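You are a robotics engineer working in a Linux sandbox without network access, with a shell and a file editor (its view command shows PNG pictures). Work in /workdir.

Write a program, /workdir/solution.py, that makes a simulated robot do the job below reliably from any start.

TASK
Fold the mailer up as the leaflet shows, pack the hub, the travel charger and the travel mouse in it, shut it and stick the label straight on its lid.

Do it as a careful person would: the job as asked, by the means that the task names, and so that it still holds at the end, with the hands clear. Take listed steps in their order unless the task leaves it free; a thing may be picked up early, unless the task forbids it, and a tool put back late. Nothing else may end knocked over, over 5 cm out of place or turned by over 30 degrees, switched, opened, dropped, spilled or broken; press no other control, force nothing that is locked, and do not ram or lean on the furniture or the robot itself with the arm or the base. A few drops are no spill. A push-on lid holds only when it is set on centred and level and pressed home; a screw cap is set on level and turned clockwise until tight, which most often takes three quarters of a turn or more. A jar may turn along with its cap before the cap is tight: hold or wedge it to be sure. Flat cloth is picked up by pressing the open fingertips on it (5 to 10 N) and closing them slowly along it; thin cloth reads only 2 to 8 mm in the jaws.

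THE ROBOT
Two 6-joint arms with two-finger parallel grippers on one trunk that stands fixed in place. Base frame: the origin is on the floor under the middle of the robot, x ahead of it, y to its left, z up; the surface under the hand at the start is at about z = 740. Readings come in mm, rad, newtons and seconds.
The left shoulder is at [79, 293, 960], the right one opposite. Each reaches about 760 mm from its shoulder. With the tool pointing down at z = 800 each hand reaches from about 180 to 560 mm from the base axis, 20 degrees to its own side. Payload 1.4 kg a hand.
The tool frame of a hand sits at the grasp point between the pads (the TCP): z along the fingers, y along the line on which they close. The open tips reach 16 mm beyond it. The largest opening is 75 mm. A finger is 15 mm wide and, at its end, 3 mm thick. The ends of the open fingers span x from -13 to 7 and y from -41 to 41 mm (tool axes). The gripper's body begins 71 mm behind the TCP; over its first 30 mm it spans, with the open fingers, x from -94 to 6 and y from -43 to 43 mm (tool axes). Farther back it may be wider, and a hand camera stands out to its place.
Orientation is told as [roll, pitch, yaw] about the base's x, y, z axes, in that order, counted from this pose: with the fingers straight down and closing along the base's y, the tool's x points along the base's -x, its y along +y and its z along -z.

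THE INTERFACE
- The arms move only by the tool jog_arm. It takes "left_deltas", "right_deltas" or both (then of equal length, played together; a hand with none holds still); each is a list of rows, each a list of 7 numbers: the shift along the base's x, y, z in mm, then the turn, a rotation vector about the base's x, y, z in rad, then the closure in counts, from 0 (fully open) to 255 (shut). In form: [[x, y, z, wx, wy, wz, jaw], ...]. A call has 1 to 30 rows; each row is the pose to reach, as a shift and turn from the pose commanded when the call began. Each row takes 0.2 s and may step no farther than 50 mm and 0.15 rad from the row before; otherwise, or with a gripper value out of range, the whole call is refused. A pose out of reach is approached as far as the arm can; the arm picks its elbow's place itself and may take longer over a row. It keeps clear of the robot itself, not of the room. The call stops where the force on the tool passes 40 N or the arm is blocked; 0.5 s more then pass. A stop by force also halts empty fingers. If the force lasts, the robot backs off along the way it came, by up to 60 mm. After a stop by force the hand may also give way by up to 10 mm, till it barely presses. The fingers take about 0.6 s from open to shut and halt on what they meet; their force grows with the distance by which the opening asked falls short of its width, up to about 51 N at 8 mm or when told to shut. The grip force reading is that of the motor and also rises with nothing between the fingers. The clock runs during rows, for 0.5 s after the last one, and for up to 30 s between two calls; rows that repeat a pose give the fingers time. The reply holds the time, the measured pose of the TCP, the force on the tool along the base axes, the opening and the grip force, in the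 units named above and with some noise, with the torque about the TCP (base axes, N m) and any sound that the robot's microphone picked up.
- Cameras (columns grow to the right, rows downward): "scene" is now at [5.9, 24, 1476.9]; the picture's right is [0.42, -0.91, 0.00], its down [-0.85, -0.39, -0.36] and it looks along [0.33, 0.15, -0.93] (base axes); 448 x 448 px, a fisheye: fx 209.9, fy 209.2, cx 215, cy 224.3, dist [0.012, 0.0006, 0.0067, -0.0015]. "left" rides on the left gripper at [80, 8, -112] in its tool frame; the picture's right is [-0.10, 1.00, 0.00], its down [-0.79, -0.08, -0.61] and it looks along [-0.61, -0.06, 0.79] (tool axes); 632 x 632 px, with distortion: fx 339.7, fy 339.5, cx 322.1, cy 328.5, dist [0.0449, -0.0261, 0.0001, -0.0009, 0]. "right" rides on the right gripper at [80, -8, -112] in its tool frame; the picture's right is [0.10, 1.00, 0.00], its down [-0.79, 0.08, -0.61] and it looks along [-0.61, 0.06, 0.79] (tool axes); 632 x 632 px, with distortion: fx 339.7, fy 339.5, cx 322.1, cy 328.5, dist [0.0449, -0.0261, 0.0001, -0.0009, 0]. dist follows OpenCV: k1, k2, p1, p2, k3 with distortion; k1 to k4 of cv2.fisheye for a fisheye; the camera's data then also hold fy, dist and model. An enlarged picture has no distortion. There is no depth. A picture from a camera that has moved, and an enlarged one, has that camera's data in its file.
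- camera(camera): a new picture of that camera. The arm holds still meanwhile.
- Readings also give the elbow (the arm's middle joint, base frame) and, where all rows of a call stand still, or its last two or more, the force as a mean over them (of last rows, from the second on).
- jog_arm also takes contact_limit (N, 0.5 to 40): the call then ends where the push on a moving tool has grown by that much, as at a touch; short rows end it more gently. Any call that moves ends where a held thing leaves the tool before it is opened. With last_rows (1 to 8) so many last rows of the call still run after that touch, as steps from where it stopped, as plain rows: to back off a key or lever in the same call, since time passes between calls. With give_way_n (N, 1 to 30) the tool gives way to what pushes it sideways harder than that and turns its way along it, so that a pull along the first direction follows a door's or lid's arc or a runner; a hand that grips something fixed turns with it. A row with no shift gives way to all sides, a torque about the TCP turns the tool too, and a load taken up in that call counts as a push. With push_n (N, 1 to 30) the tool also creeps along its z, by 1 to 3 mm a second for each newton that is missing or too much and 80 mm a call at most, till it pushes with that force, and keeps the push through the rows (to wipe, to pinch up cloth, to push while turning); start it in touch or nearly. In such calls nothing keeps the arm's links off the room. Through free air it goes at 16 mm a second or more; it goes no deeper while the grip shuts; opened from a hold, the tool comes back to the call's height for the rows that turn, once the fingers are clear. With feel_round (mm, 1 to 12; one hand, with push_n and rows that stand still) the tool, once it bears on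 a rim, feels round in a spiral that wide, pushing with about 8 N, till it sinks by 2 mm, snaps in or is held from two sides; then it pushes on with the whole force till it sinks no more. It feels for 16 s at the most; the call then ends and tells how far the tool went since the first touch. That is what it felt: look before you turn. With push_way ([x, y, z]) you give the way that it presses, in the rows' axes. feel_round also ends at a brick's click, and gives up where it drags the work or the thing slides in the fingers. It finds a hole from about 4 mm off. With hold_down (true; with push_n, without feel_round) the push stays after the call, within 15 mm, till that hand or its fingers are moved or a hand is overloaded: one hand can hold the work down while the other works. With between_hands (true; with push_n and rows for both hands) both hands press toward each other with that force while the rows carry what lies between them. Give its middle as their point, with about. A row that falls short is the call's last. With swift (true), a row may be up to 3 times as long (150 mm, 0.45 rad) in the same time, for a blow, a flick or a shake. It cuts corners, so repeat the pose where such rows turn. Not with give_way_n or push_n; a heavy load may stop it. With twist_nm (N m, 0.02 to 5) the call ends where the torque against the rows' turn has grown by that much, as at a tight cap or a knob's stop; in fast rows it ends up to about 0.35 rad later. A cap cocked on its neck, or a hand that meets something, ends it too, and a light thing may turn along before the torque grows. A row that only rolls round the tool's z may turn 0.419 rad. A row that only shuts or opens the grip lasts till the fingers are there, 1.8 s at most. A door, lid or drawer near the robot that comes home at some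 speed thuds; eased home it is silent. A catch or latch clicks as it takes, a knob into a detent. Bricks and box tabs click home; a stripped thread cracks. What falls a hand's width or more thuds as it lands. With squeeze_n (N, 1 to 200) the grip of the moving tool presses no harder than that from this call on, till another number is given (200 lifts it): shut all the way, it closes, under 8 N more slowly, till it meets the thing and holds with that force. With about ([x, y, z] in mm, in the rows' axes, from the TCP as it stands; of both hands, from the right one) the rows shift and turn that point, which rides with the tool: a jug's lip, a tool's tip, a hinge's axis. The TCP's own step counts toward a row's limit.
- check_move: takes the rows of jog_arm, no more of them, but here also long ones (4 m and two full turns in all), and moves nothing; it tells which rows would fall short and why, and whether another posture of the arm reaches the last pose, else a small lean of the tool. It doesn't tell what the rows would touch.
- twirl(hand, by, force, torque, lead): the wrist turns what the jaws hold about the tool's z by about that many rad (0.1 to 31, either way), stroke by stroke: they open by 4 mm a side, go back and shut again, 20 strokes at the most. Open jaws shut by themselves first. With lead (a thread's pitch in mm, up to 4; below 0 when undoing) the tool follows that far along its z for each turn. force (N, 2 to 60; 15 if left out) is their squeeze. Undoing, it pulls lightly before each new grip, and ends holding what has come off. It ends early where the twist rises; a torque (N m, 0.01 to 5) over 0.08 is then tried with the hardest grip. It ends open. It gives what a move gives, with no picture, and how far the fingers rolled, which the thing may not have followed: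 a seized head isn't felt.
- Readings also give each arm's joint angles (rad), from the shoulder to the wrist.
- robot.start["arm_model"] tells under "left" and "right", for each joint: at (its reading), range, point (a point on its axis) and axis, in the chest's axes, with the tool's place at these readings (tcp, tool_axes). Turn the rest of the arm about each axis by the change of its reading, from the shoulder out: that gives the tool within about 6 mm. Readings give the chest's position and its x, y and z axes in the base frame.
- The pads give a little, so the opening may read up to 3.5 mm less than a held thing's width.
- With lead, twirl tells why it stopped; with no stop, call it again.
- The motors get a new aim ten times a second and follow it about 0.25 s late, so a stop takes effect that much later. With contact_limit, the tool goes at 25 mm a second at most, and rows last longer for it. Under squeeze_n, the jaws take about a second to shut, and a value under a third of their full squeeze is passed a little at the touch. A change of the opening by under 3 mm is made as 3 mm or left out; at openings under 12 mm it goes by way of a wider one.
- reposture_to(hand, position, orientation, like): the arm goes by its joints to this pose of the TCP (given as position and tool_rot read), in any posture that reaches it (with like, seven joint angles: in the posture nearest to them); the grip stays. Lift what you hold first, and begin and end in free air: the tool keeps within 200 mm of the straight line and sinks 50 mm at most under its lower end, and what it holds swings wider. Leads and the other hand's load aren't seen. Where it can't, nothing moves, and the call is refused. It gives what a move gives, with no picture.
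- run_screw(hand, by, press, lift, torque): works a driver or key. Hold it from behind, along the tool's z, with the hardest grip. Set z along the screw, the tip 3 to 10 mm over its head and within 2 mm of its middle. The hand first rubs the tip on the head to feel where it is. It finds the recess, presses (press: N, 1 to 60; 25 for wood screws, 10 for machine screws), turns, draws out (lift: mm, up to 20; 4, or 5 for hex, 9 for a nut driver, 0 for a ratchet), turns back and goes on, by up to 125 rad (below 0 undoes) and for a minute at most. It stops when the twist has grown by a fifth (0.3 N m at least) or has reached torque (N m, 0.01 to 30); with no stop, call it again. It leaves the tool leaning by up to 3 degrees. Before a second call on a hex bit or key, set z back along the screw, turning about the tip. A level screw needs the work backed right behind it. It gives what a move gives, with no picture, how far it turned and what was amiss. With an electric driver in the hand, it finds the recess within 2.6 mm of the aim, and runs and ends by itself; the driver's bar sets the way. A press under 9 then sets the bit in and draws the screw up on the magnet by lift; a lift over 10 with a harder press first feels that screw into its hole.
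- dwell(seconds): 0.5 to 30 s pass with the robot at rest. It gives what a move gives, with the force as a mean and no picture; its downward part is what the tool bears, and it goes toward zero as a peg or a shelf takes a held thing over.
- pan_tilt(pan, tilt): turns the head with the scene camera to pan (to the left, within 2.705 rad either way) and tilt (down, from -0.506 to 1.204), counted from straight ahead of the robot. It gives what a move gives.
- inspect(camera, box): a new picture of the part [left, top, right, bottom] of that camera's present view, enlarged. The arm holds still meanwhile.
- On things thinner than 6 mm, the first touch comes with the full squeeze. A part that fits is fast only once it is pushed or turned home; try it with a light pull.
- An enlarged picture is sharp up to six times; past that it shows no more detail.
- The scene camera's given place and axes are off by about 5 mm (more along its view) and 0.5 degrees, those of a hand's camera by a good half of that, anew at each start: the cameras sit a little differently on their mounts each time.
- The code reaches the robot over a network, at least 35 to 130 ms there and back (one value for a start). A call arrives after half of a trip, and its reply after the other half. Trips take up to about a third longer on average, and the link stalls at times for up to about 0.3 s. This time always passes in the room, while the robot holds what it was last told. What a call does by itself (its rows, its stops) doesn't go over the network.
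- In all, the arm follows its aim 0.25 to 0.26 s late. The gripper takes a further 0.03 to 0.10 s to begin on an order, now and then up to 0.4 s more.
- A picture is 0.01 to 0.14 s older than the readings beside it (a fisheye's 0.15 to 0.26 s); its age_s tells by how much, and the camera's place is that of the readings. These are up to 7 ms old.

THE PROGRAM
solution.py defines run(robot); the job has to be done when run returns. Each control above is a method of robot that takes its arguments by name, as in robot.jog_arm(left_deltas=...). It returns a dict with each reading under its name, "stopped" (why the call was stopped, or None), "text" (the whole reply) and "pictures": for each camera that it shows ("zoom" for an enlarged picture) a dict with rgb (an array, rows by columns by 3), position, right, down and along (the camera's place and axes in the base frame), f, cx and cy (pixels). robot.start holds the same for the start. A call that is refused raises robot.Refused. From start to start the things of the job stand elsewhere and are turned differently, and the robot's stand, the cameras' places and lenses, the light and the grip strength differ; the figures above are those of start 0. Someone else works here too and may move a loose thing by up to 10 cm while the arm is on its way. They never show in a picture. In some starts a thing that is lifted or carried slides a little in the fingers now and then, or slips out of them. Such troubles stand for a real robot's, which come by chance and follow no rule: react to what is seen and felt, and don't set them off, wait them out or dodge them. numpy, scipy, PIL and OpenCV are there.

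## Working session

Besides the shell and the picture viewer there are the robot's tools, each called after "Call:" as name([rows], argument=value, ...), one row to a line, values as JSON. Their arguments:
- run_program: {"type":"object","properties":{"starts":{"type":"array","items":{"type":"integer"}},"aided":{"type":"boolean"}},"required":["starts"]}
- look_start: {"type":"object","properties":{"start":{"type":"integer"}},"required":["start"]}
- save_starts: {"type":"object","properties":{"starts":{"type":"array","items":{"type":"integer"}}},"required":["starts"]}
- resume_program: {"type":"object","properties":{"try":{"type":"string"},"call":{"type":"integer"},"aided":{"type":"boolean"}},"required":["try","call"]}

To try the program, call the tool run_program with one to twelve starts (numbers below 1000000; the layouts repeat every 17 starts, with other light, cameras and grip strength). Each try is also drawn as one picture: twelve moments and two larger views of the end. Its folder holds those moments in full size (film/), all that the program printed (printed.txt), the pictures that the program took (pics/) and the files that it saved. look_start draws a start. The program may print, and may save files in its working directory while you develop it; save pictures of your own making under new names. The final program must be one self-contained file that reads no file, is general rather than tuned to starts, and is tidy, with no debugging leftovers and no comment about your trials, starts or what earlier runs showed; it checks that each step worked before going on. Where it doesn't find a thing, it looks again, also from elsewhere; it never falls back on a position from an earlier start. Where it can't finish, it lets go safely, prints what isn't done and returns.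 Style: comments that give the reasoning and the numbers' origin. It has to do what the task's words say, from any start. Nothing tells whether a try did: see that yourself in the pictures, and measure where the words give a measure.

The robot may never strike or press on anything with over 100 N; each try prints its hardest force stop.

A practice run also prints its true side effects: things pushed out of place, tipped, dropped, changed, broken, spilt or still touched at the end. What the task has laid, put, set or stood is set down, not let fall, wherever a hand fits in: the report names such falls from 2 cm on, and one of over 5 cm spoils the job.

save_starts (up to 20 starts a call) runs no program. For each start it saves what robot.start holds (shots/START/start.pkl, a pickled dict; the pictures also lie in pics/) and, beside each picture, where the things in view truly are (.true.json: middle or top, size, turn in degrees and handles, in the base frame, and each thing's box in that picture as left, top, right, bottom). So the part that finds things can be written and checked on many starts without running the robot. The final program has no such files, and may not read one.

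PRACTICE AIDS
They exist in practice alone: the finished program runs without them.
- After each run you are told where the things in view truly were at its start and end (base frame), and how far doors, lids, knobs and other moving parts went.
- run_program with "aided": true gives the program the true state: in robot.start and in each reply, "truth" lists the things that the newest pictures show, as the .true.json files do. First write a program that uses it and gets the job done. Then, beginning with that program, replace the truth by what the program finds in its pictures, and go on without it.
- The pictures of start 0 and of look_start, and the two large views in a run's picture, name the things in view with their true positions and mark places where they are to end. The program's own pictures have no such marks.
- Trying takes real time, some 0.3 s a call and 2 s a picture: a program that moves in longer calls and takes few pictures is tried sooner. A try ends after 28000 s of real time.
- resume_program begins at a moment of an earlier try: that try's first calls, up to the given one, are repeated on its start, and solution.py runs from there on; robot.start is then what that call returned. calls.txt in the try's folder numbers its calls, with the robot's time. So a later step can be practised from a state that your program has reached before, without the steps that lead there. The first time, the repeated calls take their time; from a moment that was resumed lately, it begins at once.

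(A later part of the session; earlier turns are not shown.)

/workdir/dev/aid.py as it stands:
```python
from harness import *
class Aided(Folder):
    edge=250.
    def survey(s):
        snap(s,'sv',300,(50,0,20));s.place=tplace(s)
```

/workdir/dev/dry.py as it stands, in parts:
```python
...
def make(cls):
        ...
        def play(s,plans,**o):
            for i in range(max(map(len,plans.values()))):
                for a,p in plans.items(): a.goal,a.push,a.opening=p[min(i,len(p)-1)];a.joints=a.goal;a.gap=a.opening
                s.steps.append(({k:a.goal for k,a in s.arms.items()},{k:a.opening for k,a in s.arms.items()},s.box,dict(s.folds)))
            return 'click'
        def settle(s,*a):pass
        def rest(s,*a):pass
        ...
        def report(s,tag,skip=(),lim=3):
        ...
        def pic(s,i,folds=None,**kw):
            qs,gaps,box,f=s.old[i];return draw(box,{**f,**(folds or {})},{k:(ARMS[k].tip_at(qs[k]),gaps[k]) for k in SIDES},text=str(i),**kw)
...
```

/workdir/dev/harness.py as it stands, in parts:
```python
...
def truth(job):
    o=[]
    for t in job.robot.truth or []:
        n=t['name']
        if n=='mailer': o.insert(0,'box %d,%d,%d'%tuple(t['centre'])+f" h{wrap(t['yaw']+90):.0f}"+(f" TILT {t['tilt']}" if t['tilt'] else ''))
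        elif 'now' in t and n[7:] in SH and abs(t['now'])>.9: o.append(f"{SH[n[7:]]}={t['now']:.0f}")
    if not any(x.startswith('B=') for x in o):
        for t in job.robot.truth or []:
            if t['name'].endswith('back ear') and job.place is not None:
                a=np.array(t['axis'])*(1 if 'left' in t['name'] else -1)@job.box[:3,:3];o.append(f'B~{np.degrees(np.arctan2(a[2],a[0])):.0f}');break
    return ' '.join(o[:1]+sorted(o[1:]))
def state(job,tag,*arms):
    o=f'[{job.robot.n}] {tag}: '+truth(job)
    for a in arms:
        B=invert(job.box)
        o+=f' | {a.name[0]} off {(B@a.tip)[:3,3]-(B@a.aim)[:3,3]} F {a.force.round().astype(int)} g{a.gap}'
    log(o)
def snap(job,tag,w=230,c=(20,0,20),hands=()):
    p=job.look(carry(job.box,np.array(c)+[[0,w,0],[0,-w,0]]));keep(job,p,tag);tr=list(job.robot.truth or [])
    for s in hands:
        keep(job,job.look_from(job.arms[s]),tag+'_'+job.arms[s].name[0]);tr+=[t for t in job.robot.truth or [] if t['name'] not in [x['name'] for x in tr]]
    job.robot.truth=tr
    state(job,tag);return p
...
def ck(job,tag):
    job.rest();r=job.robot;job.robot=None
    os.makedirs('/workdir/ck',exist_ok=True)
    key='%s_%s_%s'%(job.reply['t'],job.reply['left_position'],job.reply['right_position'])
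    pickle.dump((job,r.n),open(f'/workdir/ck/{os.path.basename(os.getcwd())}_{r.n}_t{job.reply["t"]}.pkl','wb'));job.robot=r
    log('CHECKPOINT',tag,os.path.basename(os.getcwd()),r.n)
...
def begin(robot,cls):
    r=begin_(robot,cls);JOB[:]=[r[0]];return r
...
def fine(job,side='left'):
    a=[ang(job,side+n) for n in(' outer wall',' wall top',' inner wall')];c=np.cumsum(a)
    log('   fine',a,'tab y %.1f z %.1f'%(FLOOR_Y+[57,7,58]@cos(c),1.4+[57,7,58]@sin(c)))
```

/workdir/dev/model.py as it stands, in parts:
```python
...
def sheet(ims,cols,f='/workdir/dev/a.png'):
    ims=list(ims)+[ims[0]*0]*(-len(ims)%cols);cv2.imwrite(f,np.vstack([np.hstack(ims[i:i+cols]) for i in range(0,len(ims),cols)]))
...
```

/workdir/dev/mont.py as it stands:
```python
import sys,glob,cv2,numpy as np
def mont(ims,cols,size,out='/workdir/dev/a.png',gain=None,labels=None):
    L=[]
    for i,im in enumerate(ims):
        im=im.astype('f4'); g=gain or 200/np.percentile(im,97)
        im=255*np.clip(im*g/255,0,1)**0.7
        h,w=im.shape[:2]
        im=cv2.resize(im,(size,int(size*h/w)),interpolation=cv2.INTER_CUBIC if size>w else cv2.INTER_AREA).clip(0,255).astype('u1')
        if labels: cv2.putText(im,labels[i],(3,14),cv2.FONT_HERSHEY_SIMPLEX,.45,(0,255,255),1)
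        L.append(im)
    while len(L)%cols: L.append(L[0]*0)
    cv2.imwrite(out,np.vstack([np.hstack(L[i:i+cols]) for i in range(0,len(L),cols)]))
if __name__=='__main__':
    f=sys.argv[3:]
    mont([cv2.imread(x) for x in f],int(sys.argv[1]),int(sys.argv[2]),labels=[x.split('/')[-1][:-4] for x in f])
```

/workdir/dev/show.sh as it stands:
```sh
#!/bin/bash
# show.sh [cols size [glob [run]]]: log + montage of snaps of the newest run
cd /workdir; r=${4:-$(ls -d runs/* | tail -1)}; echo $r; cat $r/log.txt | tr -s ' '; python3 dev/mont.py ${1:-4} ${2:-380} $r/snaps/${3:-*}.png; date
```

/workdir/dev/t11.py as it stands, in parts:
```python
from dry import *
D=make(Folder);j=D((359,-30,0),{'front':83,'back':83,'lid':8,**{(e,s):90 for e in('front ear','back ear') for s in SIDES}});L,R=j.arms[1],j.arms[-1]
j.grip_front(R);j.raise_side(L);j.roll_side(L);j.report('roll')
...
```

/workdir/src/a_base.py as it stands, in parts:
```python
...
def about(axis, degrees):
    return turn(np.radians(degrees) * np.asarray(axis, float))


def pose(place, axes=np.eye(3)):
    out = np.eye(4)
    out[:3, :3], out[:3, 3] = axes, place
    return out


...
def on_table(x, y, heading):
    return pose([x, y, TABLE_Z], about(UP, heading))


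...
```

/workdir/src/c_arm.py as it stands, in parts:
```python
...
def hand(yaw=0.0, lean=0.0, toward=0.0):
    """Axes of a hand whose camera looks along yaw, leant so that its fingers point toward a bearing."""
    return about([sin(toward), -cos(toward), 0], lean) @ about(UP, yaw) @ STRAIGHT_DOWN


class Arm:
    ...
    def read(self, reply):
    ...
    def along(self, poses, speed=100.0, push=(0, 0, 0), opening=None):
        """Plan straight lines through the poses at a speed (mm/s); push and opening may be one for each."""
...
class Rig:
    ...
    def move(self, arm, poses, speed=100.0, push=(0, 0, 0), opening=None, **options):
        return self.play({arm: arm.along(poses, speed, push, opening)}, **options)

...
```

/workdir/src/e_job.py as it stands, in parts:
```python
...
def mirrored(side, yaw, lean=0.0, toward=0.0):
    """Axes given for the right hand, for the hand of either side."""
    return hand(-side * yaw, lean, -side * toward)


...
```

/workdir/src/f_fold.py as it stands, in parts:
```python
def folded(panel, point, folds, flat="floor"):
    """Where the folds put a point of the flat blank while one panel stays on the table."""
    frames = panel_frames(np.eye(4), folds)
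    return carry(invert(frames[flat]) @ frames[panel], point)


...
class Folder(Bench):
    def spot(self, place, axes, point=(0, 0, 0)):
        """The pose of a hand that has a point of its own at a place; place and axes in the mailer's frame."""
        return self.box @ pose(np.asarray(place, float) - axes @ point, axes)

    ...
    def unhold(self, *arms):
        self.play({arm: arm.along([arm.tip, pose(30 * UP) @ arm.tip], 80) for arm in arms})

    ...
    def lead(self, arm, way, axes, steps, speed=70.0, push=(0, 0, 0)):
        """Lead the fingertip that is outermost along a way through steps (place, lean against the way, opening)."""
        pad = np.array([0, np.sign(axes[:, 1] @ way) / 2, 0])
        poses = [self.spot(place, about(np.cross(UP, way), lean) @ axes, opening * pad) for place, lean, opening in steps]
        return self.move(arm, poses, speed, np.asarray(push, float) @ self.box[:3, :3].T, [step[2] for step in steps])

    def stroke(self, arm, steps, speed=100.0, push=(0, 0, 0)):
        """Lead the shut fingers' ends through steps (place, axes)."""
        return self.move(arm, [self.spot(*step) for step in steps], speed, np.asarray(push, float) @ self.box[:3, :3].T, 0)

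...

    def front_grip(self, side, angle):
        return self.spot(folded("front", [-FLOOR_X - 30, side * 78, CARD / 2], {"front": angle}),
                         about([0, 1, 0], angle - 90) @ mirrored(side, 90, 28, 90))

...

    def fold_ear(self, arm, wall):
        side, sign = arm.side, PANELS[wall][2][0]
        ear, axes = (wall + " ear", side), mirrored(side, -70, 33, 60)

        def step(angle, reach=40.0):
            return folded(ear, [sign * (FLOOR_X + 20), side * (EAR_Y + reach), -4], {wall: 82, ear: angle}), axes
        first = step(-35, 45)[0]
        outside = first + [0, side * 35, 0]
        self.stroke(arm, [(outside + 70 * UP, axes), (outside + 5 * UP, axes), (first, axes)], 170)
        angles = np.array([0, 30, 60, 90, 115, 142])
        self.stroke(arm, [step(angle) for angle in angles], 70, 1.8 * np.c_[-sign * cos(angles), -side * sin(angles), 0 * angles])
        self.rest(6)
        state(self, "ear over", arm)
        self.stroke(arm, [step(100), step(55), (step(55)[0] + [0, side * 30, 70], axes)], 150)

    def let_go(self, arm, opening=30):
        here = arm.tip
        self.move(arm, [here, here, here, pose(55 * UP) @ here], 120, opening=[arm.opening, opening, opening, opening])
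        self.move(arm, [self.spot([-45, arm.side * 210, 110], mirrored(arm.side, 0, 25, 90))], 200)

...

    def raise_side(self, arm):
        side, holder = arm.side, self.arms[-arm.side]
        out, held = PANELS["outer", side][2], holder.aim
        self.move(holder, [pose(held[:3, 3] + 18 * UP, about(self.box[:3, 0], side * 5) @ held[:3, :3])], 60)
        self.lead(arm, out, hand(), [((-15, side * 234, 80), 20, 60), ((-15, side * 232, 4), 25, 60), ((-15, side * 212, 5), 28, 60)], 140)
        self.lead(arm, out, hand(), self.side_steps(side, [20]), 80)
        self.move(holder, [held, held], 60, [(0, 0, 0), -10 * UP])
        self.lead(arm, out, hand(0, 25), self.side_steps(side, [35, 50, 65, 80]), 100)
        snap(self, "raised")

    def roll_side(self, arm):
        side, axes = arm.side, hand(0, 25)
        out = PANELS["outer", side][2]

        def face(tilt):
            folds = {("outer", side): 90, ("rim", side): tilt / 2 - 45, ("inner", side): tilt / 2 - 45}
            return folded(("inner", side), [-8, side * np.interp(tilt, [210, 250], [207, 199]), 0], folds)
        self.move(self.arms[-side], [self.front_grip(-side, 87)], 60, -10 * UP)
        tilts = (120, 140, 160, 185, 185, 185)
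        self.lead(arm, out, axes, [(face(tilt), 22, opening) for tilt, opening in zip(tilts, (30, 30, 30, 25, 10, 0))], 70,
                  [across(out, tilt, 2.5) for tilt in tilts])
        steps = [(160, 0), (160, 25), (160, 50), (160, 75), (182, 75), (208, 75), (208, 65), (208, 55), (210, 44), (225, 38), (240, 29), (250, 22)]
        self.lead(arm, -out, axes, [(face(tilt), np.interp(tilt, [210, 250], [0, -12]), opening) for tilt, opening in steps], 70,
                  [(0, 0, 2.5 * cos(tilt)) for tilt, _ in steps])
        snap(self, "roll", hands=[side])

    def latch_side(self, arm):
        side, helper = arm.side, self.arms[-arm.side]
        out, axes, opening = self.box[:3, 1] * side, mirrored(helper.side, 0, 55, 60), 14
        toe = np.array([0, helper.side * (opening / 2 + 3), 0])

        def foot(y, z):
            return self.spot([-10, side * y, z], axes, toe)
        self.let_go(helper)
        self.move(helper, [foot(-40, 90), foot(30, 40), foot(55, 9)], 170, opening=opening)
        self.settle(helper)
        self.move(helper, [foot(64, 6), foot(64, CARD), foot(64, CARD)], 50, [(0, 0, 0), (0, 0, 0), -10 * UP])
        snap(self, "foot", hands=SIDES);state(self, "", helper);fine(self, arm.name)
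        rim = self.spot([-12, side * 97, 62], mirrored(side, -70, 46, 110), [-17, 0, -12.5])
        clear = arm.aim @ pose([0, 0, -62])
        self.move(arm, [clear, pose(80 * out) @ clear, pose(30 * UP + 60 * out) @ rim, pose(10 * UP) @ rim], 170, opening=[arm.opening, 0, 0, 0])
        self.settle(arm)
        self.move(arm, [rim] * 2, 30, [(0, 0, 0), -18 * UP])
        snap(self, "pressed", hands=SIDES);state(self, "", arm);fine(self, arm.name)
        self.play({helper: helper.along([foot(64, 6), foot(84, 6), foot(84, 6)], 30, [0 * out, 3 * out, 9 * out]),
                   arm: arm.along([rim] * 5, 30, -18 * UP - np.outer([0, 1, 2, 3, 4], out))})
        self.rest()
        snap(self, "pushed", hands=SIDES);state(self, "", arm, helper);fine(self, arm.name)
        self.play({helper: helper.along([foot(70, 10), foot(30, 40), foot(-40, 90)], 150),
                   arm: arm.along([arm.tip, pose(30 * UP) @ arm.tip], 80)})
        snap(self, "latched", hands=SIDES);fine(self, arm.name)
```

View /workdir/dev/a.png

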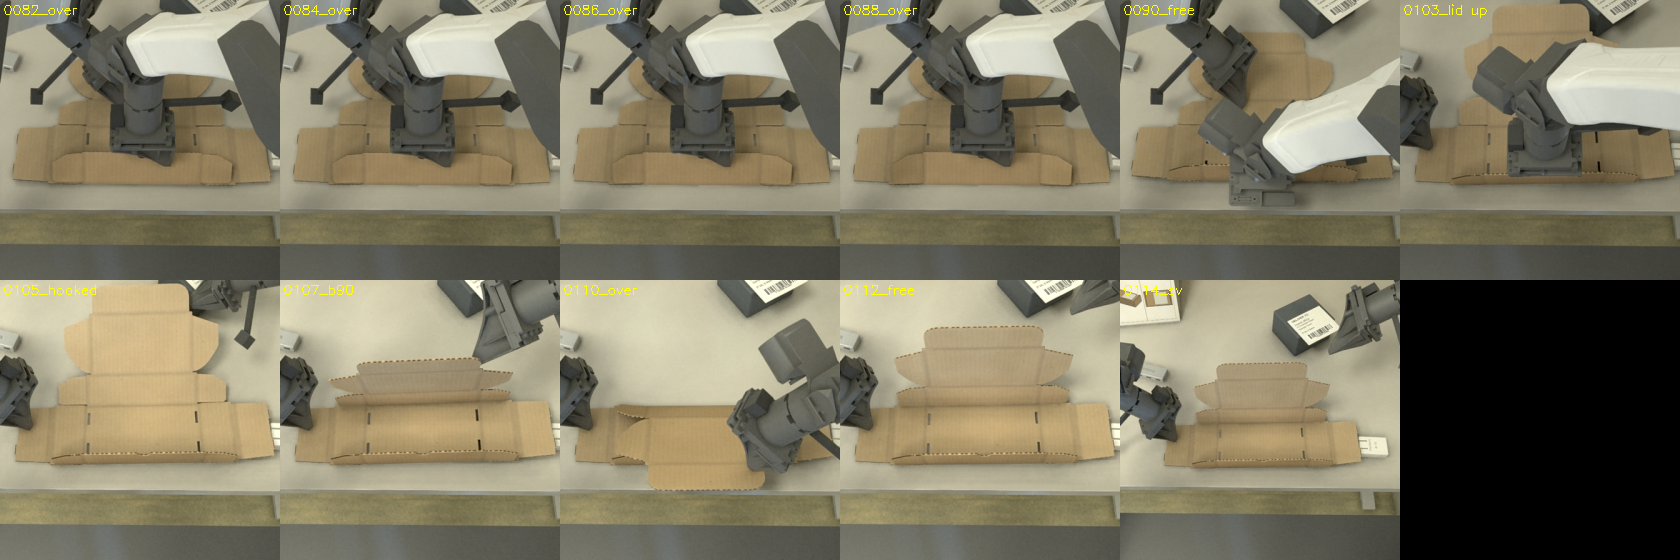

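```bash
cd /workdir && python3 - <<'E'
s=open('src/f_fold.py').read()
a=s.index("    def front_grip(");b=s.index("    def fold_ear(")
s=s[:a]+'''    def back_grip(self, side, angle):
        return self.spot(folded("back", [FLOOR_X + 41, side * 78, CARD / 2], {"back": angle}),
                         about([0, 1, 0], 90 - angle) @ mirrored(side, -90, 50, 90))

    def grip_back(self, arm):
        """Take the back wall from the hand's own end, and press the mailer on the table by it."""
        target = self.back_grip(arm.side, 81)
        near = pose(5 * self.box[:3, 0]) @ target
        beside = pose(arm.side * 100 * self.box[:3, 1] + 20 * UP) @ near
        self.move(arm, [pose(40 * UP) @ beside, beside, near], 170, opening=66)
        self.settle(arm)
        self.move(arm, [target] * 4, 80, opening=[36, 0, 0, 0])
        self.move(arm, [self.back_grip(arm.side, 87)], 80, -10 * UP)
        state(self, "back gripped", arm)

'''+s[b:]
s=s.replace("{wall: 82, ear: angle}","{wall: 86, ear: angle}")
s=s.replace("        self.move(self.arms[-side], [self.front_grip(-side, 87)], 60, -10 * UP)\n","")
s=s.replace("""    def raise_side(self, arm):
""","""    def raise_side(self, arm, lifted):
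""")
s=s.replace("        self.move(holder, [pose(held[:3, 3] + 18 * UP, about(self.box[:3, 0], side * 5) @ held[:3, :3])], 60)\n","        self.move(holder, [lifted], 60)\n        snap(self, 'lifted')\n")
a=s.index("    def latch_side(")
s=s[:a]+'''    def wall_grip(self, side, lean):
        return self.spot((-6, side * (101 + lean / 4), 15), about(np.cross(PANELS["outer", side][2], UP), lean) @ hand(0, 25))

    def latch_side(self, arm):
        side = arm.side
        out = PANELS["outer", side][2]
        self.lead(arm, -out, hand(0, 25), [((-8, side * 84, 20), 6, 26), ((-6, side * 90, 17), 12, 24)])
        snap(self, "cage", hands=[side]);state(self, "", arm);fine(self, arm.name)
        self.move(arm, [self.wall_grip(side, 15)] * 6, 40, -5 * UP, 0, squeeze_n=14)
        snap(self, "squeezed", hands=[side]);state(self, "", arm);fine(self, arm.name)
'''
open('src/f_fold.py','w').write(s)
E
cat > dev/t12.py <<'E'
from dry import *
D=make(Folder);j=D((357,-35,0),{'front':85,'back':81,'lid':8});L,R=j.arms[1],j.arms[-1]
j.move(R,[j.spot([60,-230,150],mirrored(-1,0,25,90))]);j.steps=[]
j.grip_back(R);j.report('grip',lim=9)
n=len(j.old);ims=[j.pic(n-1,az=0,el=5),j.pic(n-1,az=0,el=85)]
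j.folds['back']=87;j.folds['lid']=0
j.fold_ear(L,'front');j.fold_ear(L,'back');j.report('ears',lim=9)
j.folds.update({(e,1):90 for e in('front ear','back ear')})
j.raise_side(L,j.back_grip(-1,72));j.roll_side(L);j.latch_side(L);j.report('roll',lim=9)
n=len(j.old);sheet(ims+[j.pic(n-1,az=0,el=5),j.pic(n-1,az=0,el=85)],4)
E
cd dev && python3 t12.py
```

```text
grip (24 steps): Rj4=14@4 R/table=5@15 R/back=-19@20 R/lid=-2@23 R/RBear=-19@20 R/Rwing=-7@23
ears (56 steps): LPLATE=29@11 L/front=-1@23 L/LFear=-18@14 L/LBear=-17@39 L/Lwing=1@49 R/back=-19@0 R/lid=-2@0 R/RBear=-19@0 R/Rwing=-7@0 Lj3=10@9 Lj6=12@23
roll (86 steps): LPLATE=32@34 L/table=3@16 L/LFear=-15@80 L/LBear=-1@80 R/table=6@4 R/back=-19@1 R/lid=-2@25 R/RBear=-20@23 R/Rwing=-9@4
```

View /workdir/dev/a.png

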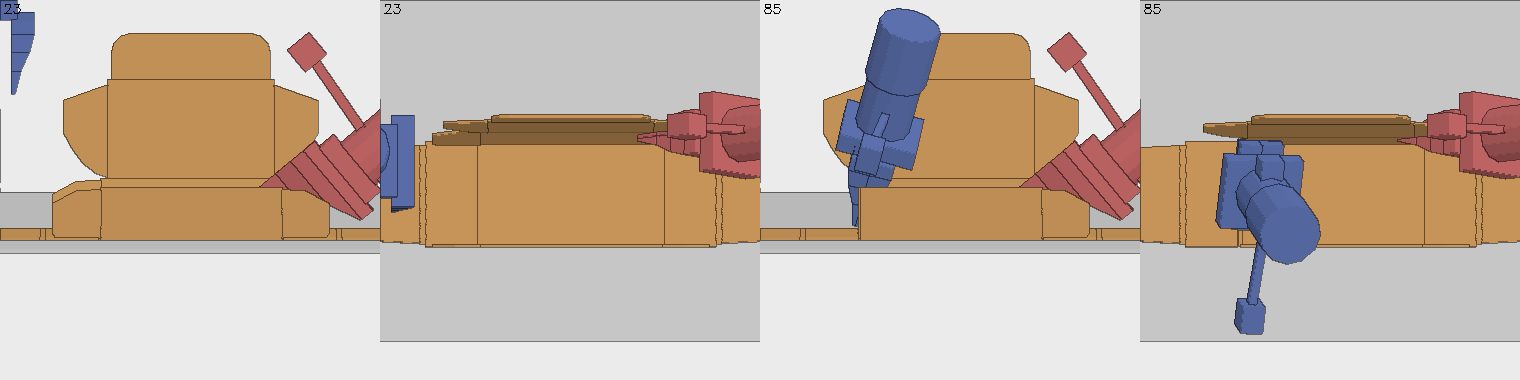

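```bash
cd /workdir && sed -i 's/mirrored(side, -90, 50, 90))/mirrored(side, -90, 46, 90))/' src/f_fold.py && cat > solution.py <<'E'
import sys;sys.path.insert(0,'/workdir/dev')
from aid import *
@safe
def run(robot):
    j,fresh=begin(robot,Aided);L,R=j.arms[LEFT],j.arms[RIGHT]
    j.move(L,[L.aim,pose([0,25,0])@L.aim],60,[(0,0,-7),(0,4,-7)]);j.unhold(L)
    j.play({a:a.along([j.spot([-10,a.side*240,130],mirrored(a.side,0,25,90))],200) for a in(L,R)})
    j.survey();ck(j,'free')
    j.grip_back(R);j.survey();snap(j,'g',hands=[LEFT])
    j.fold_ear(L,'front');j.fold_ear(L,'back');j.survey();ck(j,'ears')
    up=j.back_grip(RIGHT,72)
    j.raise_side(L,pose(up[:3,3]+18*UP,about(j.box[:3,0],5)@up[:3,:3]));j.roll_side(L);ck(j,'cage');j.latch_side(L);ck(j,'sq')
E
```

```text
(no output)
```

Call:
resume_program(try="051_start1", call=115, aided=true)

```text
start 1: the program ran to its end; ended at 283 s after 42 calls; force stops 0; side effects: kit box left front ear is still touched; kit box back is still touched; kit box right back ear is still touched; picture: runs/052_start1/film.png
truly, at the start (base frame, mm): mailer middle [419.0, 37.0, 741.0], turned -91.0 degrees; hub middle [558.0, 265.0, 748.0], turned -106.0 degrees; mailer inside top [423.0, 37.0, 743.0], turned -91.0 degrees; travel charger middle [346.0, -248.0, 751.0], turned -26.0 degrees; travel mouse middle [473.0, 427.0, 752.0], turned -119.0 degrees; label middle [657.0, -173.0, 815.0], turned -52.0 degrees; mailer right front ear middle [333.0, -86.0, 741.0], turned to -0.0 degrees (shut 90.0, open 0.0); mailer right wall top middle [416.0, -127.0, 741.0], turned to 0.0 degrees (shut 90.0, open 0.0); mailer right outer wall middle [417.0, -95.0, 741.0], turned to -0.0 degrees (shut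 90.0, open 0.0); mailer right inner wall middle [416.0, -158.0, 741.0], turned to 0.0 degrees (shut 90.0, open 0.0); mailer left front ear middle [337.0, 163.0, 741.0], turned to -0.0 degrees (shut 90.0, open 0.0); mailer front wall middle [334.0, 39.0, 741.0], turned to 0.0 degrees (shut 90.0, open 0.0); mailer left outer wall middle [421.0, 169.0, 741.0], turned to -0.0 degrees (shut 90.0, open 0.0); mailer left wall top middle [421.0, 201.0, 741.0], turned to 0.0 degrees (shut 90.0, open 0.0); mailer left inner wall middle [421.0, 232.0, 741.0], turned to 0.0 degrees (shut 90.0, open 0.0); mailer right back ear middle [500.0, -89.0, 741.0], turned to 0.0 degrees (shut 90.0, open 0.0)
truly, at the end (base frame, mm): mailer middle [350.0, -8.0, 742.0], turned -88.0 degrees; hub middle [558.0, 265.0, 748.0], turned -106.0 degrees; mailer inside top [354.0, -8.0, 743.0], turned -88.0 degrees; travel charger middle [346.0, -286.0, 751.0], turned -2.0 degrees; travel mouse middle [473.0, 427.0, 752.0], turned -119.0 degrees; label middle [657.0, -165.0, 815.0], turned -57.0 degrees; mailer left front ear middle [311.0, 91.0, 773.0], turned to 89.1 degrees (shut 90.0, open 0.0); mailer right back ear middle [411.0, -132.0, 769.0], turned to 0.7 degrees (shut 90.0, open 0.0); mailer left outer wall middle [346.0, 124.0, 742.0], turned to 0.4 degrees (shut 90.0, open 0.0); mailer left back ear middle [381.0, 95.0, 771.0], turned to 83.0 degrees (shut 90.0, open 0.0); mailer right lid wing middle [411.0, -120.0, 854.0], turned to -1.5 degrees (shut 90.0, open 0.0); mailer left wall top middle [345.0, 155.0, 743.0], turned to -0.3 degrees (shut 90.0, open 0.0); mailer right outer wall middle [353.0, -140.0, 742.0], turned to 0.8 degrees (shut 90.0, open 0.0); mailer left inner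 wall middle [344.0, 187.0, 742.0], turned to -0.4 degrees (shut 90.0, open 0.0); mailer back wall middle [408.0, -7.0, 770.0], turned to 86.0 degrees (shut 90.0, open 0.0); mailer right wall top middle [354.0, -172.0, 742.0], turned to 0.8 degrees (shut 90.0, open 0.0)
truly, parts that move: mailer right front ear turns from 90 (shut) to 0 (open) degrees: -0 at the start, -14.3 to -0 on the way, -1.1 at the end; mailer right wall top turns from 90 (shut) to 0 (open) degrees: 0 at the start, 0 to 8.4 on the way, 0.8 at the end; mailer right outer wall turns from 90 (shut) to 0 (open) degrees: -0 at the start, -0 to 2.5 on the way, 0.8 at the end; mailer right inner wall turns from 90 (shut) to 0 (open) degrees: 0 at the start, 0 to 0.9 on the way, 0.9 at the end; mailer left front ear turns from 90 (shut) to 0 (open) degrees: -0 at the start, -1.3 to 144.7 on the way, 89.1 at the end; mailer front wall turns from 90 (shut) to 0 (open) degrees: 0 at the start, 0 to 143.1 on the way, 80.4 at the end; mailer left outer wall turns from 90 (shut) to 0 (open) degrees: -0 at the start, -11.3 to 2.3 on the way, 0.4 at the end; mailer left wall top turns from 90 (shut) to 0 (open) degrees: 0 at the start, -5.2 to 0.6 on the way, -0.3 at the end
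```

```bash
cd /workdir && dev/show.sh 5 340
```

```text
runs/052_start1
RESUMED /workdir/ck/051_start1_115_t207.2.pkl 207.2
[119] sv: box 353,-14,741 h1 B~79 LBe=-1 LFe=-1 RFe=-1
CHECKPOINT free 052_start1 120
[125] back gripped: box 350,-6,742 h1 TILT 1 B=86 RFe=-1 Rw=-2 lid=7 | r off [-1.7 -2.4 -4. ] F [ 2 -1 9] g2.3
[126] sv: box 350,-6,742 h1 TILT 1 B=86 RFe=-1 Rw=-2 lid=7
[128] g: box 350,-6,742 h1 TILT 1 B=86 RFe=-1 Rw=-2 lid=7
[131] ear over: box 350,-6,742 h1 B=86 F=80 LBe=-1 LFe=144 Rw=-2 | l off [-2.3 0.4 -0.9] F [1 1 1] g0.0
[135] ear over: box 349,-7,742 h1 B=86 LBe=142 LFe=84 Rw=-2 | l off [ 2.5 -0.1 2.9] F [-2 1 1] g0.0
[137] sv: box 349,-7,742 h1 B=86 LBe=83 Rw=-2
CHECKPOINT ears 052_start1 138
[140] lifted: box 348,4,764 h1 TILT 5 B=71 LBe=83 LFe=84 Rw=-2
[145] raised: box 351,-8,742 h1 B=86 LBe=83 LFe=84 Rw=-2 lid=7
[149] roll: box 351,-8,742 h1 B=86 LBe=83 LFe=84 Rw=-2
CHECKPOINT cage 052_start1 150
[153] cage: box 351,-8,742 h1 B=86 LBe=83 LFe=84 Rw=-2
[153] : box 351,-8,742 h1 B=86 LBe=83 LFe=84 Rw=-2 | l off [-0.2 -1.4 -0.2] F [-2 2 1] g25.0
 fine [0.4, -0.3, -0.4] tab y 225.2 z 1.5
[156] squeezed: box 350,-8,742 h1 B=86 LBe=83 LFe=89 Rw=-2
[156] : box 350,-8,742 h1 B=86 LBe=83 LFe=89 Rw=-2 | l off [-6.6 -2.1 -4.3] F [-1 2 2] g10.4
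 fine [0.4, -0.3, -0.4] tab y 225.2 z 1.5
CHECKPOINT sq 052_start1 157
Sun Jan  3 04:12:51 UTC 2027
```

View /workdir/dev/a.png

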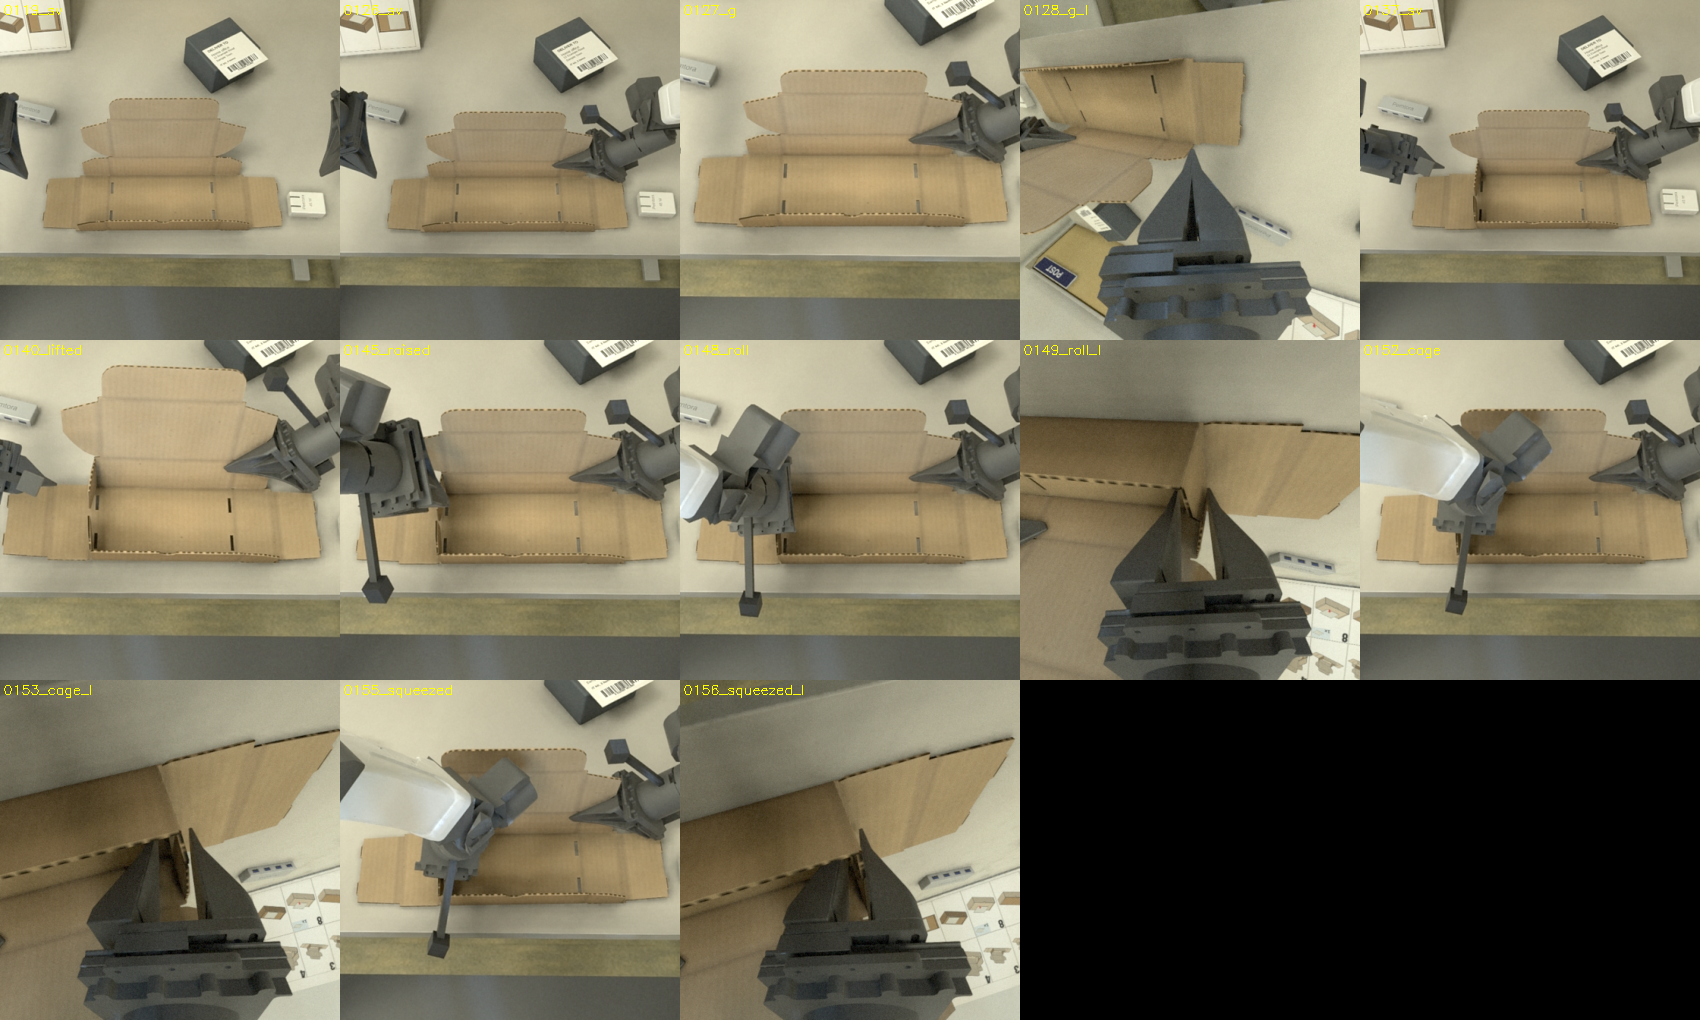

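```bash
cd /workdir && python3 - <<'E'
s=open('dev/harness.py').read()
s=s.replace("""    return ' '.join(o[:1]+sorted(o[1:]))""","""    if not any(x.startswith('F=') for x in o):
        for t in job.robot.truth or []:
            if t['name'].endswith('front ear') and job.place is not None:
                a=np.array(t['axis'])*(1 if 'left' in t['name'] else -1)@job.box[:3,:3];o.append(f'F~{np.degrees(np.arctan2(-a[2],a[0])):.0f}');break
    return ' '.join(o[:1]+sorted(o[1:]))""")
open('dev/harness.py','w').write(s)
E
cd dev; python3 - <<'E'
from harness import *
import glob
class J: pass
for f in sorted(glob.glob('/workdir/runs/05[12]*/snaps/*.pkl')):
    d=pickle.load(open(f,'rb'));j=J();j.robot=J();j.robot.truth=d['truth'];j.place=d['place'];j.box=on_table(*j.place)
    print(os.path.basename(f),truth(j))
E
cat /workdir/runs/051_start1/log.txt | grep -v sv: | cut -c1-150
```

```text
0082_over.pkl box 352,-27,743 h0 TILT 2 B=2 F=136 RFe=-1
0084_over.pkl box 352,-28,741 h0 B~0 F=139 RFe=-4
0086_over.pkl box 352,-28,741 h0 B~0 F=141 RFe=-8
0088_over.pkl box 352,-28,741 h0 B~0 F=143 RFe=-14
0090_free.pkl box 353,-28,750 h0 TILT 8 B=8 F=85 Lo=2 RFe=-1 Ro=1
0103_lid up.pkl box 353,-30,745 h1 TILT 2 B=29 F=85 LFe=-1 Lo=2 RFe=-1 Ro=2 Rt=2
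0105_hooked.pkl box 353,-30,745 h1 TILT 2 B~29 F~85 LFe=-1 Lo=2
0107_b90.pkl box 353,-30,747 h1 TILT 3 B~96 F~85 LBe=-1 LFe=-1 Lo=2 lid=8
0110_over.pkl box 353,-30,743 h1 TILT 1 B~139 F=85 LBe=-6 LFe=-1 RFe=-1 lid=19 tuck=1
0112_free.pkl box 353,-30,744 h1 TILT 2 B~81 F~85 LBe=-1 LFe=-1 Lo=2 RBe=-1 lid=8 tuck=1
0114_sv.pkl box 353,-30,744 h1 TILT 2 B~81 F~85 LBe=-1 LFe=-1 Lo=2 RBe=-1 lid=8 tuck=1
0119_sv.pkl box 353,-14,741 h1 B~79 F~85 LBe=-1 LFe=-1 RFe=-1
0126_sv.pkl box 350,-6,742 h1 TILT 1 B=86 F~85 RFe=-1 Rw=-2 lid=7
0127_g.pkl box 350,-6,742 h1 TILT 1 B=86 F~85 RFe=-1 Rw=-2 lid=7
0128_g_l.pkl box 350,-6,742 h1 TILT 1 B=86 F~85 RFe=-1 Rw=-2 lid=7
0137_sv.pkl box 349,-7,742 h1 B=86 LBe=83 Rw=-2
0140_lifted.pkl box 348,4,764 h1 TILT 5 B=71 F~79 LBe=83 LFe=84 Rw=-2
0145_raised.pkl box 351,-8,742 h1 B=86 F~80 LBe=83 LFe=84 Rw=-2 lid=7
0148_roll.pkl box 351,-8,742 h1 B=86 F~80 LBe=83 LFe=84 Rw=-2
0149_roll_l.pkl box 351,-8,742 h1 B=86 F~80 LBe=83 LFe=84 Rw=-2
0152_cage.pkl box 351,-8,742 h1 B=86 F~80 LBe=83 LFe=84 Rw=-2
0153_cage_l.pkl box 351,-8,742 h1 B=86 F~80 LBe=83 LFe=84 Rw=-2
0155_squeezed.pkl box 350,-8,742 h1 B=86 F~81 LBe=83 LFe=89 Rw=-2
0156_squeezed_l.pkl box 350,-8,742 h2 B=86 F~81 LBe=83 LFe=89 Rw=-2
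RESUMED /workdir/ck/033_start1_75_t124.2.pkl 124.2
[76] under: box 352,-26,742 h0 B~0 | r off [-0.1 -1.   1. ] F [0 1 1] g69.7
[79] down: box 352,-27,741 h0 B~0 F=108 Ro=1 | r off [-0.8 -3.   0.3] F [-3 -1  5] g2.6
[82] over: box 352,-27,743 h0 TILT 2 B=2 F=136 RFe=-1
[82] over: box 352,-27,743 h0 TILT 2 B=2 F=136 RFe=-1 | r off [-6.9 -3.2 -1.9] F [-8  1  3] g24.2
[84] over: box 352,-28,741 h0 B~0 F=139 RFe=-4
[84] over: box 352,-28,741 h0 B~0 F=139 RFe=-4 | r off [-7.4 -3.5 -4.9] F [-4  4  8] g24.4
[86] over: box 352,-28,741 h0 B~0 F=141 RFe=-8
[86] over: box 352,-28,741 h0 B~0 F=141 RFe=-8 | r off [-7.5 -3.4 -5.4] F [-9  1 12] g24.4
[88] over: box 352,-28,741 h0 B~0 F=143 RFe=-14
[90] free: box 353,-28,750 h0 TILT 8 B=8 F=85 Lo=2 RFe=-1 Ro=1
CHECKPOINT front 051_start1 91
[93] cranked: box 385,-28,793 h0 TILT 65 B=64 F=85 Lo=2 RFe=-1 Ro=2 | r off [-5.2 -1.5  0.1] F [-3  0  0] g74.9
[95] gripped: box 360,-28,770 h0 TILT 30 B=30 F=74 Lo=2 RFe=-1 Ro=2 | r off [-0.3  0.6  0.2] F [-3 -2  0] g2.6
[103] lid up: box 353,-30,745 h1 TILT 2 B=29 F=85 LFe=-1 Lo=2 RFe=-1 Ro=2 Rt=2
[105] hooked: box 353,-30,745 h1 TILT 2 B~29 LFe=-1 Lo=2
[107] b90: box 353,-30,747 h1 TILT 3 B~96 LBe=-1 LFe=-1 Lo=2 lid=8
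[110] over: box 353,-30,743 h1 TILT 1 B~139 F=85 LBe=-6 LFe=-1 RFe=-1 lid=19 tuck=1
[110] over: box 353,-30,743 h1 TILT 1 B~139 F=85 LBe=-6 LFe=-1 RFe=-1 lid=19 tuck=1 | r off [ 4.6 -0.9 -0.2] F [2 0 2] g0.0
[112] free: box 353,-30,744 h1 TILT 2 B~81 LBe=-1 LFe=-1 Lo=2 RBe=-1 lid=8 tuck=1
CHECKPOINT back 051_start1 115
```

```bash
cd /workdir && python3 - <<'E'
s=open('src/f_fold.py').read()
s=s.replace("[((-15, side * 234, 80), 20, 60), ((-15, side * 232, 4), 25, 60), ((-15, side * 212, 5), 28, 60)]","[((-15, side * 244, 80), 20, 60), ((-15, side * 242, 4), 25, 60), ((-15, side * 212, 5), 28, 60)]")
s=s.replace('''    def let_go(''','''    def right_front(self, arm):
        """Folding an ear leaves the front wall leaning out: push it upright again."""
        side, axes = arm.side, mirrored(arm.side, 0, 25, 60)
        steps = [((-85, side * 70, 100), axes), ((-85, side * 70, 45), axes), ((-56, side * 70, 45), axes)]
        self.stroke(arm, steps, 150, [(0, 0, 0), (0, 0, 0), (2.5, 0, 0)])
        self.rest(3)
        snap(self, "righted");state(self, "", arm)
        self.stroke(arm, steps[1::-1], 100)
        snap(self, "righted")

    def let_go(''')
open('src/f_fold.py','w').write(s)
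E
cat > solution.py <<'E'
import sys;sys.path.insert(0,'/workdir/dev')
from aid import *
@safe
def run(robot):
    j,fresh=begin(robot,Aided);L,R=j.arms[LEFT],j.arms[RIGHT]
    j.right_front(L)
    up=j.back_grip(RIGHT,72)
    j.raise_side(L,pose(up[:3,3]+18*UP+[0,-9,0],about(j.box[:3,0],5)@up[:3,:3]));j.roll_side(L);ck(j,'cage');j.latch_side(L);ck(j,'sq')
E
```

```text
(no output)
```

Call:
resume_program(try="052_start1", call=138, aided=true)

```text
start 1: the program ran to its end; ended at 294 s after 27 calls; force stops 0; side effects: kit box left front ear is still touched; kit box back is still touched; kit box right back ear is still touched; kit box left inner is still touched; picture: runs/053_start1/film.png
truly, at the start (base frame, mm): mailer middle [419.0, 37.0, 741.0], turned -91.0 degrees; hub middle [558.0, 265.0, 748.0], turned -106.0 degrees; mailer inside top [423.0, 37.0, 743.0], turned -91.0 degrees; travel charger middle [346.0, -248.0, 751.0], turned -26.0 degrees; travel mouse middle [473.0, 427.0, 752.0], turned -119.0 degrees; label middle [657.0, -173.0, 815.0], turned -52.0 degrees; mailer right front ear middle [333.0, -86.0, 741.0], turned to -0.0 degrees (shut 90.0, open 0.0); mailer right wall top middle [416.0, -127.0, 741.0], turned to 0.0 degrees (shut 90.0, open 0.0); mailer right outer wall middle [417.0, -95.0, 741.0], turned to -0.0 degrees (shut 90.0, open 0.0); mailer right inner wall middle [416.0, -158.0, 741.0], turned to 0.0 degrees (shut 90.0, open 0.0); mailer left front ear middle [337.0, 163.0, 741.0], turned to -0.0 degrees (shut 90.0, open 0.0); mailer front wall middle [334.0, 39.0, 741.0], turned to 0.0 degrees (shut 90.0, open 0.0); mailer left outer wall middle [421.0, 169.0, 741.0], turned to -0.0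 degrees (shut 90.0, open 0.0); mailer left wall top middle [421.0, 201.0, 741.0], turned to 0.0 degrees (shut 90.0, open 0.0); mailer left inner wall middle [421.0, 232.0, 741.0], turned to 0.0 degrees (shut 90.0, open 0.0); mailer right back ear middle [500.0, -89.0, 741.0], turned to 0.0 degrees (shut 90.0, open 0.0)
truly, at the end (base frame, mm): mailer middle [348.0, -10.0, 741.0], turned -88.0 degrees; hub middle [558.0, 265.0, 748.0], turned -106.0 degrees; mailer inside top [352.0, -10.0, 743.0], turned -88.0 degrees; travel charger middle [346.0, -286.0, 751.0], turned -2.0 degrees; travel mouse middle [473.0, 427.0, 752.0], turned -119.0 degrees; label middle [657.0, -165.0, 815.0], turned -57.0 degrees; mailer left inner wall middle [343.0, 132.0, 777.0], turned to -1.2 degrees (shut 90.0, open 0.0); mailer left front ear middle [304.0, 105.0, 769.0], turned to 45.8 degrees (shut 90.0, open 0.0); mailer left outer wall middle [343.0, 121.0, 744.0], turned to 5.3 degrees (shut 90.0, open 0.0); mailer left wall top middle [342.0, 148.0, 750.0], turned to 116.7 degrees (shut 90.0, open 0.0); mailer right back ear middle [411.0, -133.0, 769.0], turned to 1.2 degrees (shut 90.0, open 0.0); mailer left back ear middle [378.0, 94.0, 770.0], turned to 83.0 degrees (shut 90.0, open 0.0); mailer right lid wing middle [410.0, -121.0, 854.0], turned to -1.5 degrees (shut 90.0, open 0.0); mailer right outer wall middle [353.0, -142.0, 742.0], turned to 0.4 degrees (shut 90.0, open 0.0); mailer back wall middle [406.0, -8.0, 770.0], turned to 86.4 degrees (shut 90.0, open 0.0); mailer right wall top middle [355.0, -174.0, 742.0], turned to 0.8 degrees (shut 90.0, open 0.0)
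truly, parts that move: mailer right front ear turns from 90 (shut) to 0 (open) degrees: -0 at the start, -1.1 to -0 on the way, -1.1 at the end; mailer right wall top turns from 90 (shut) to 0 (open) degrees: 0 at the start, 0 to 0.8 on the way, 0.8 at the end; mailer right outer wall turns from 90 (shut) to 0 (open) degrees: -0 at the start, -0 to 0.5 on the way, 0.4 at the end; mailer right inner wall turns from 90 (shut) to 0 (open) degrees: 0 at the start, 0 to 0.9 on the way, 0.9 at the end; mailer left front ear turns from 90 (shut) to 0 (open) degrees: -0 at the start, -1.2 to 144.7 on the way, 45.8 at the end; mailer front wall turns from 90 (shut) to 0 (open) degrees: 0 at the start, 0 to 92.4 on the way, 84.4 at the end; mailer left outer wall turns from 90 (shut) to 0 (open) degrees: -0 at the start, -0.7 to 83.2 on the way, 5.3 at the end; mailer left wall top turns from 90 (shut) to 0 (open) degrees: 0 at the start, -0.1 to 116.8 on the way, 116.7 at the end
```

```bash
cd /workdir && dev/show.sh 5 340
```

```text
runs/053_start1
RESUMED /workdir/ck/052_start1_138_t257.0.pkl 257.0
[141] righted: box 352,-7,741 h0 B=87 F=92 LBe=83 LFe=84 Rw=-3 lid=7
[141] : box 352,-7,741 h0 B=87 F=92 LBe=83 LFe=84 Rw=-3 lid=7 | l off [-5. -0.2 0.8] F [-6 4 12] g0.0
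[143] righted: box 352,-7,742 h0 B=86 F=85 LFe=84 RFe=-1 Rw=-3 lid=7
[145] lifted: box 349,-5,763 h1 TILT 4 B=71 F=85 LFe=84 Rw=-3 lid=7
[150] raised: box 348,-8,742 h2 B=86 F~84 LFe=88 Li=6 Lo=81 Lt=8 Rw=-3
[154] roll: box 348,-10,741 h2 B=87 F~91 LBe=83 LFe=40 Lt=114 RBe=1 Rw=-2
CHECKPOINT cage 053_start1 155
 # 156 stopped in row 7 (left hand): the held thing left the tool; the commanded pose is now the measured one
[161] cage: box 348,-10,741 h2 B=87 F~84 LBe=83 LFe=53 Li=3 Lo=11 Lt=114 RBe=1 Rw=-2
[161] : box 348,-10,741 h2 B=87 F~84 LBe=83 LFe=53 Li=3 Lo=11 Lt=114 RBe=1 Rw=-2 | l off [-8.1 30.1 3.7] F [-2 9 5] g22.9
 fine [10.7, 113.8, 3.3] tab y 119.7 z 63.6
[164] squeezed: box 348,-10,741 h2 B=86 F~88 LBe=83 LFe=46 Li=-1 Lo=5 Lt=117 RBe=1 Rw=-2
[164] : box 348,-10,741 h2 B=86 F~88 LBe=83 LFe=46 Li=-1 Lo=5 Lt=117 RBe=1 Rw=-2 | l off [-9. 30.9 3.7] F [0 7 5] g17.9
 fine [5.3, 116.8, -1.2] tab y 126.5 z 62.4
CHECKPOINT sq 053_start1 165
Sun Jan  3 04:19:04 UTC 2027
```

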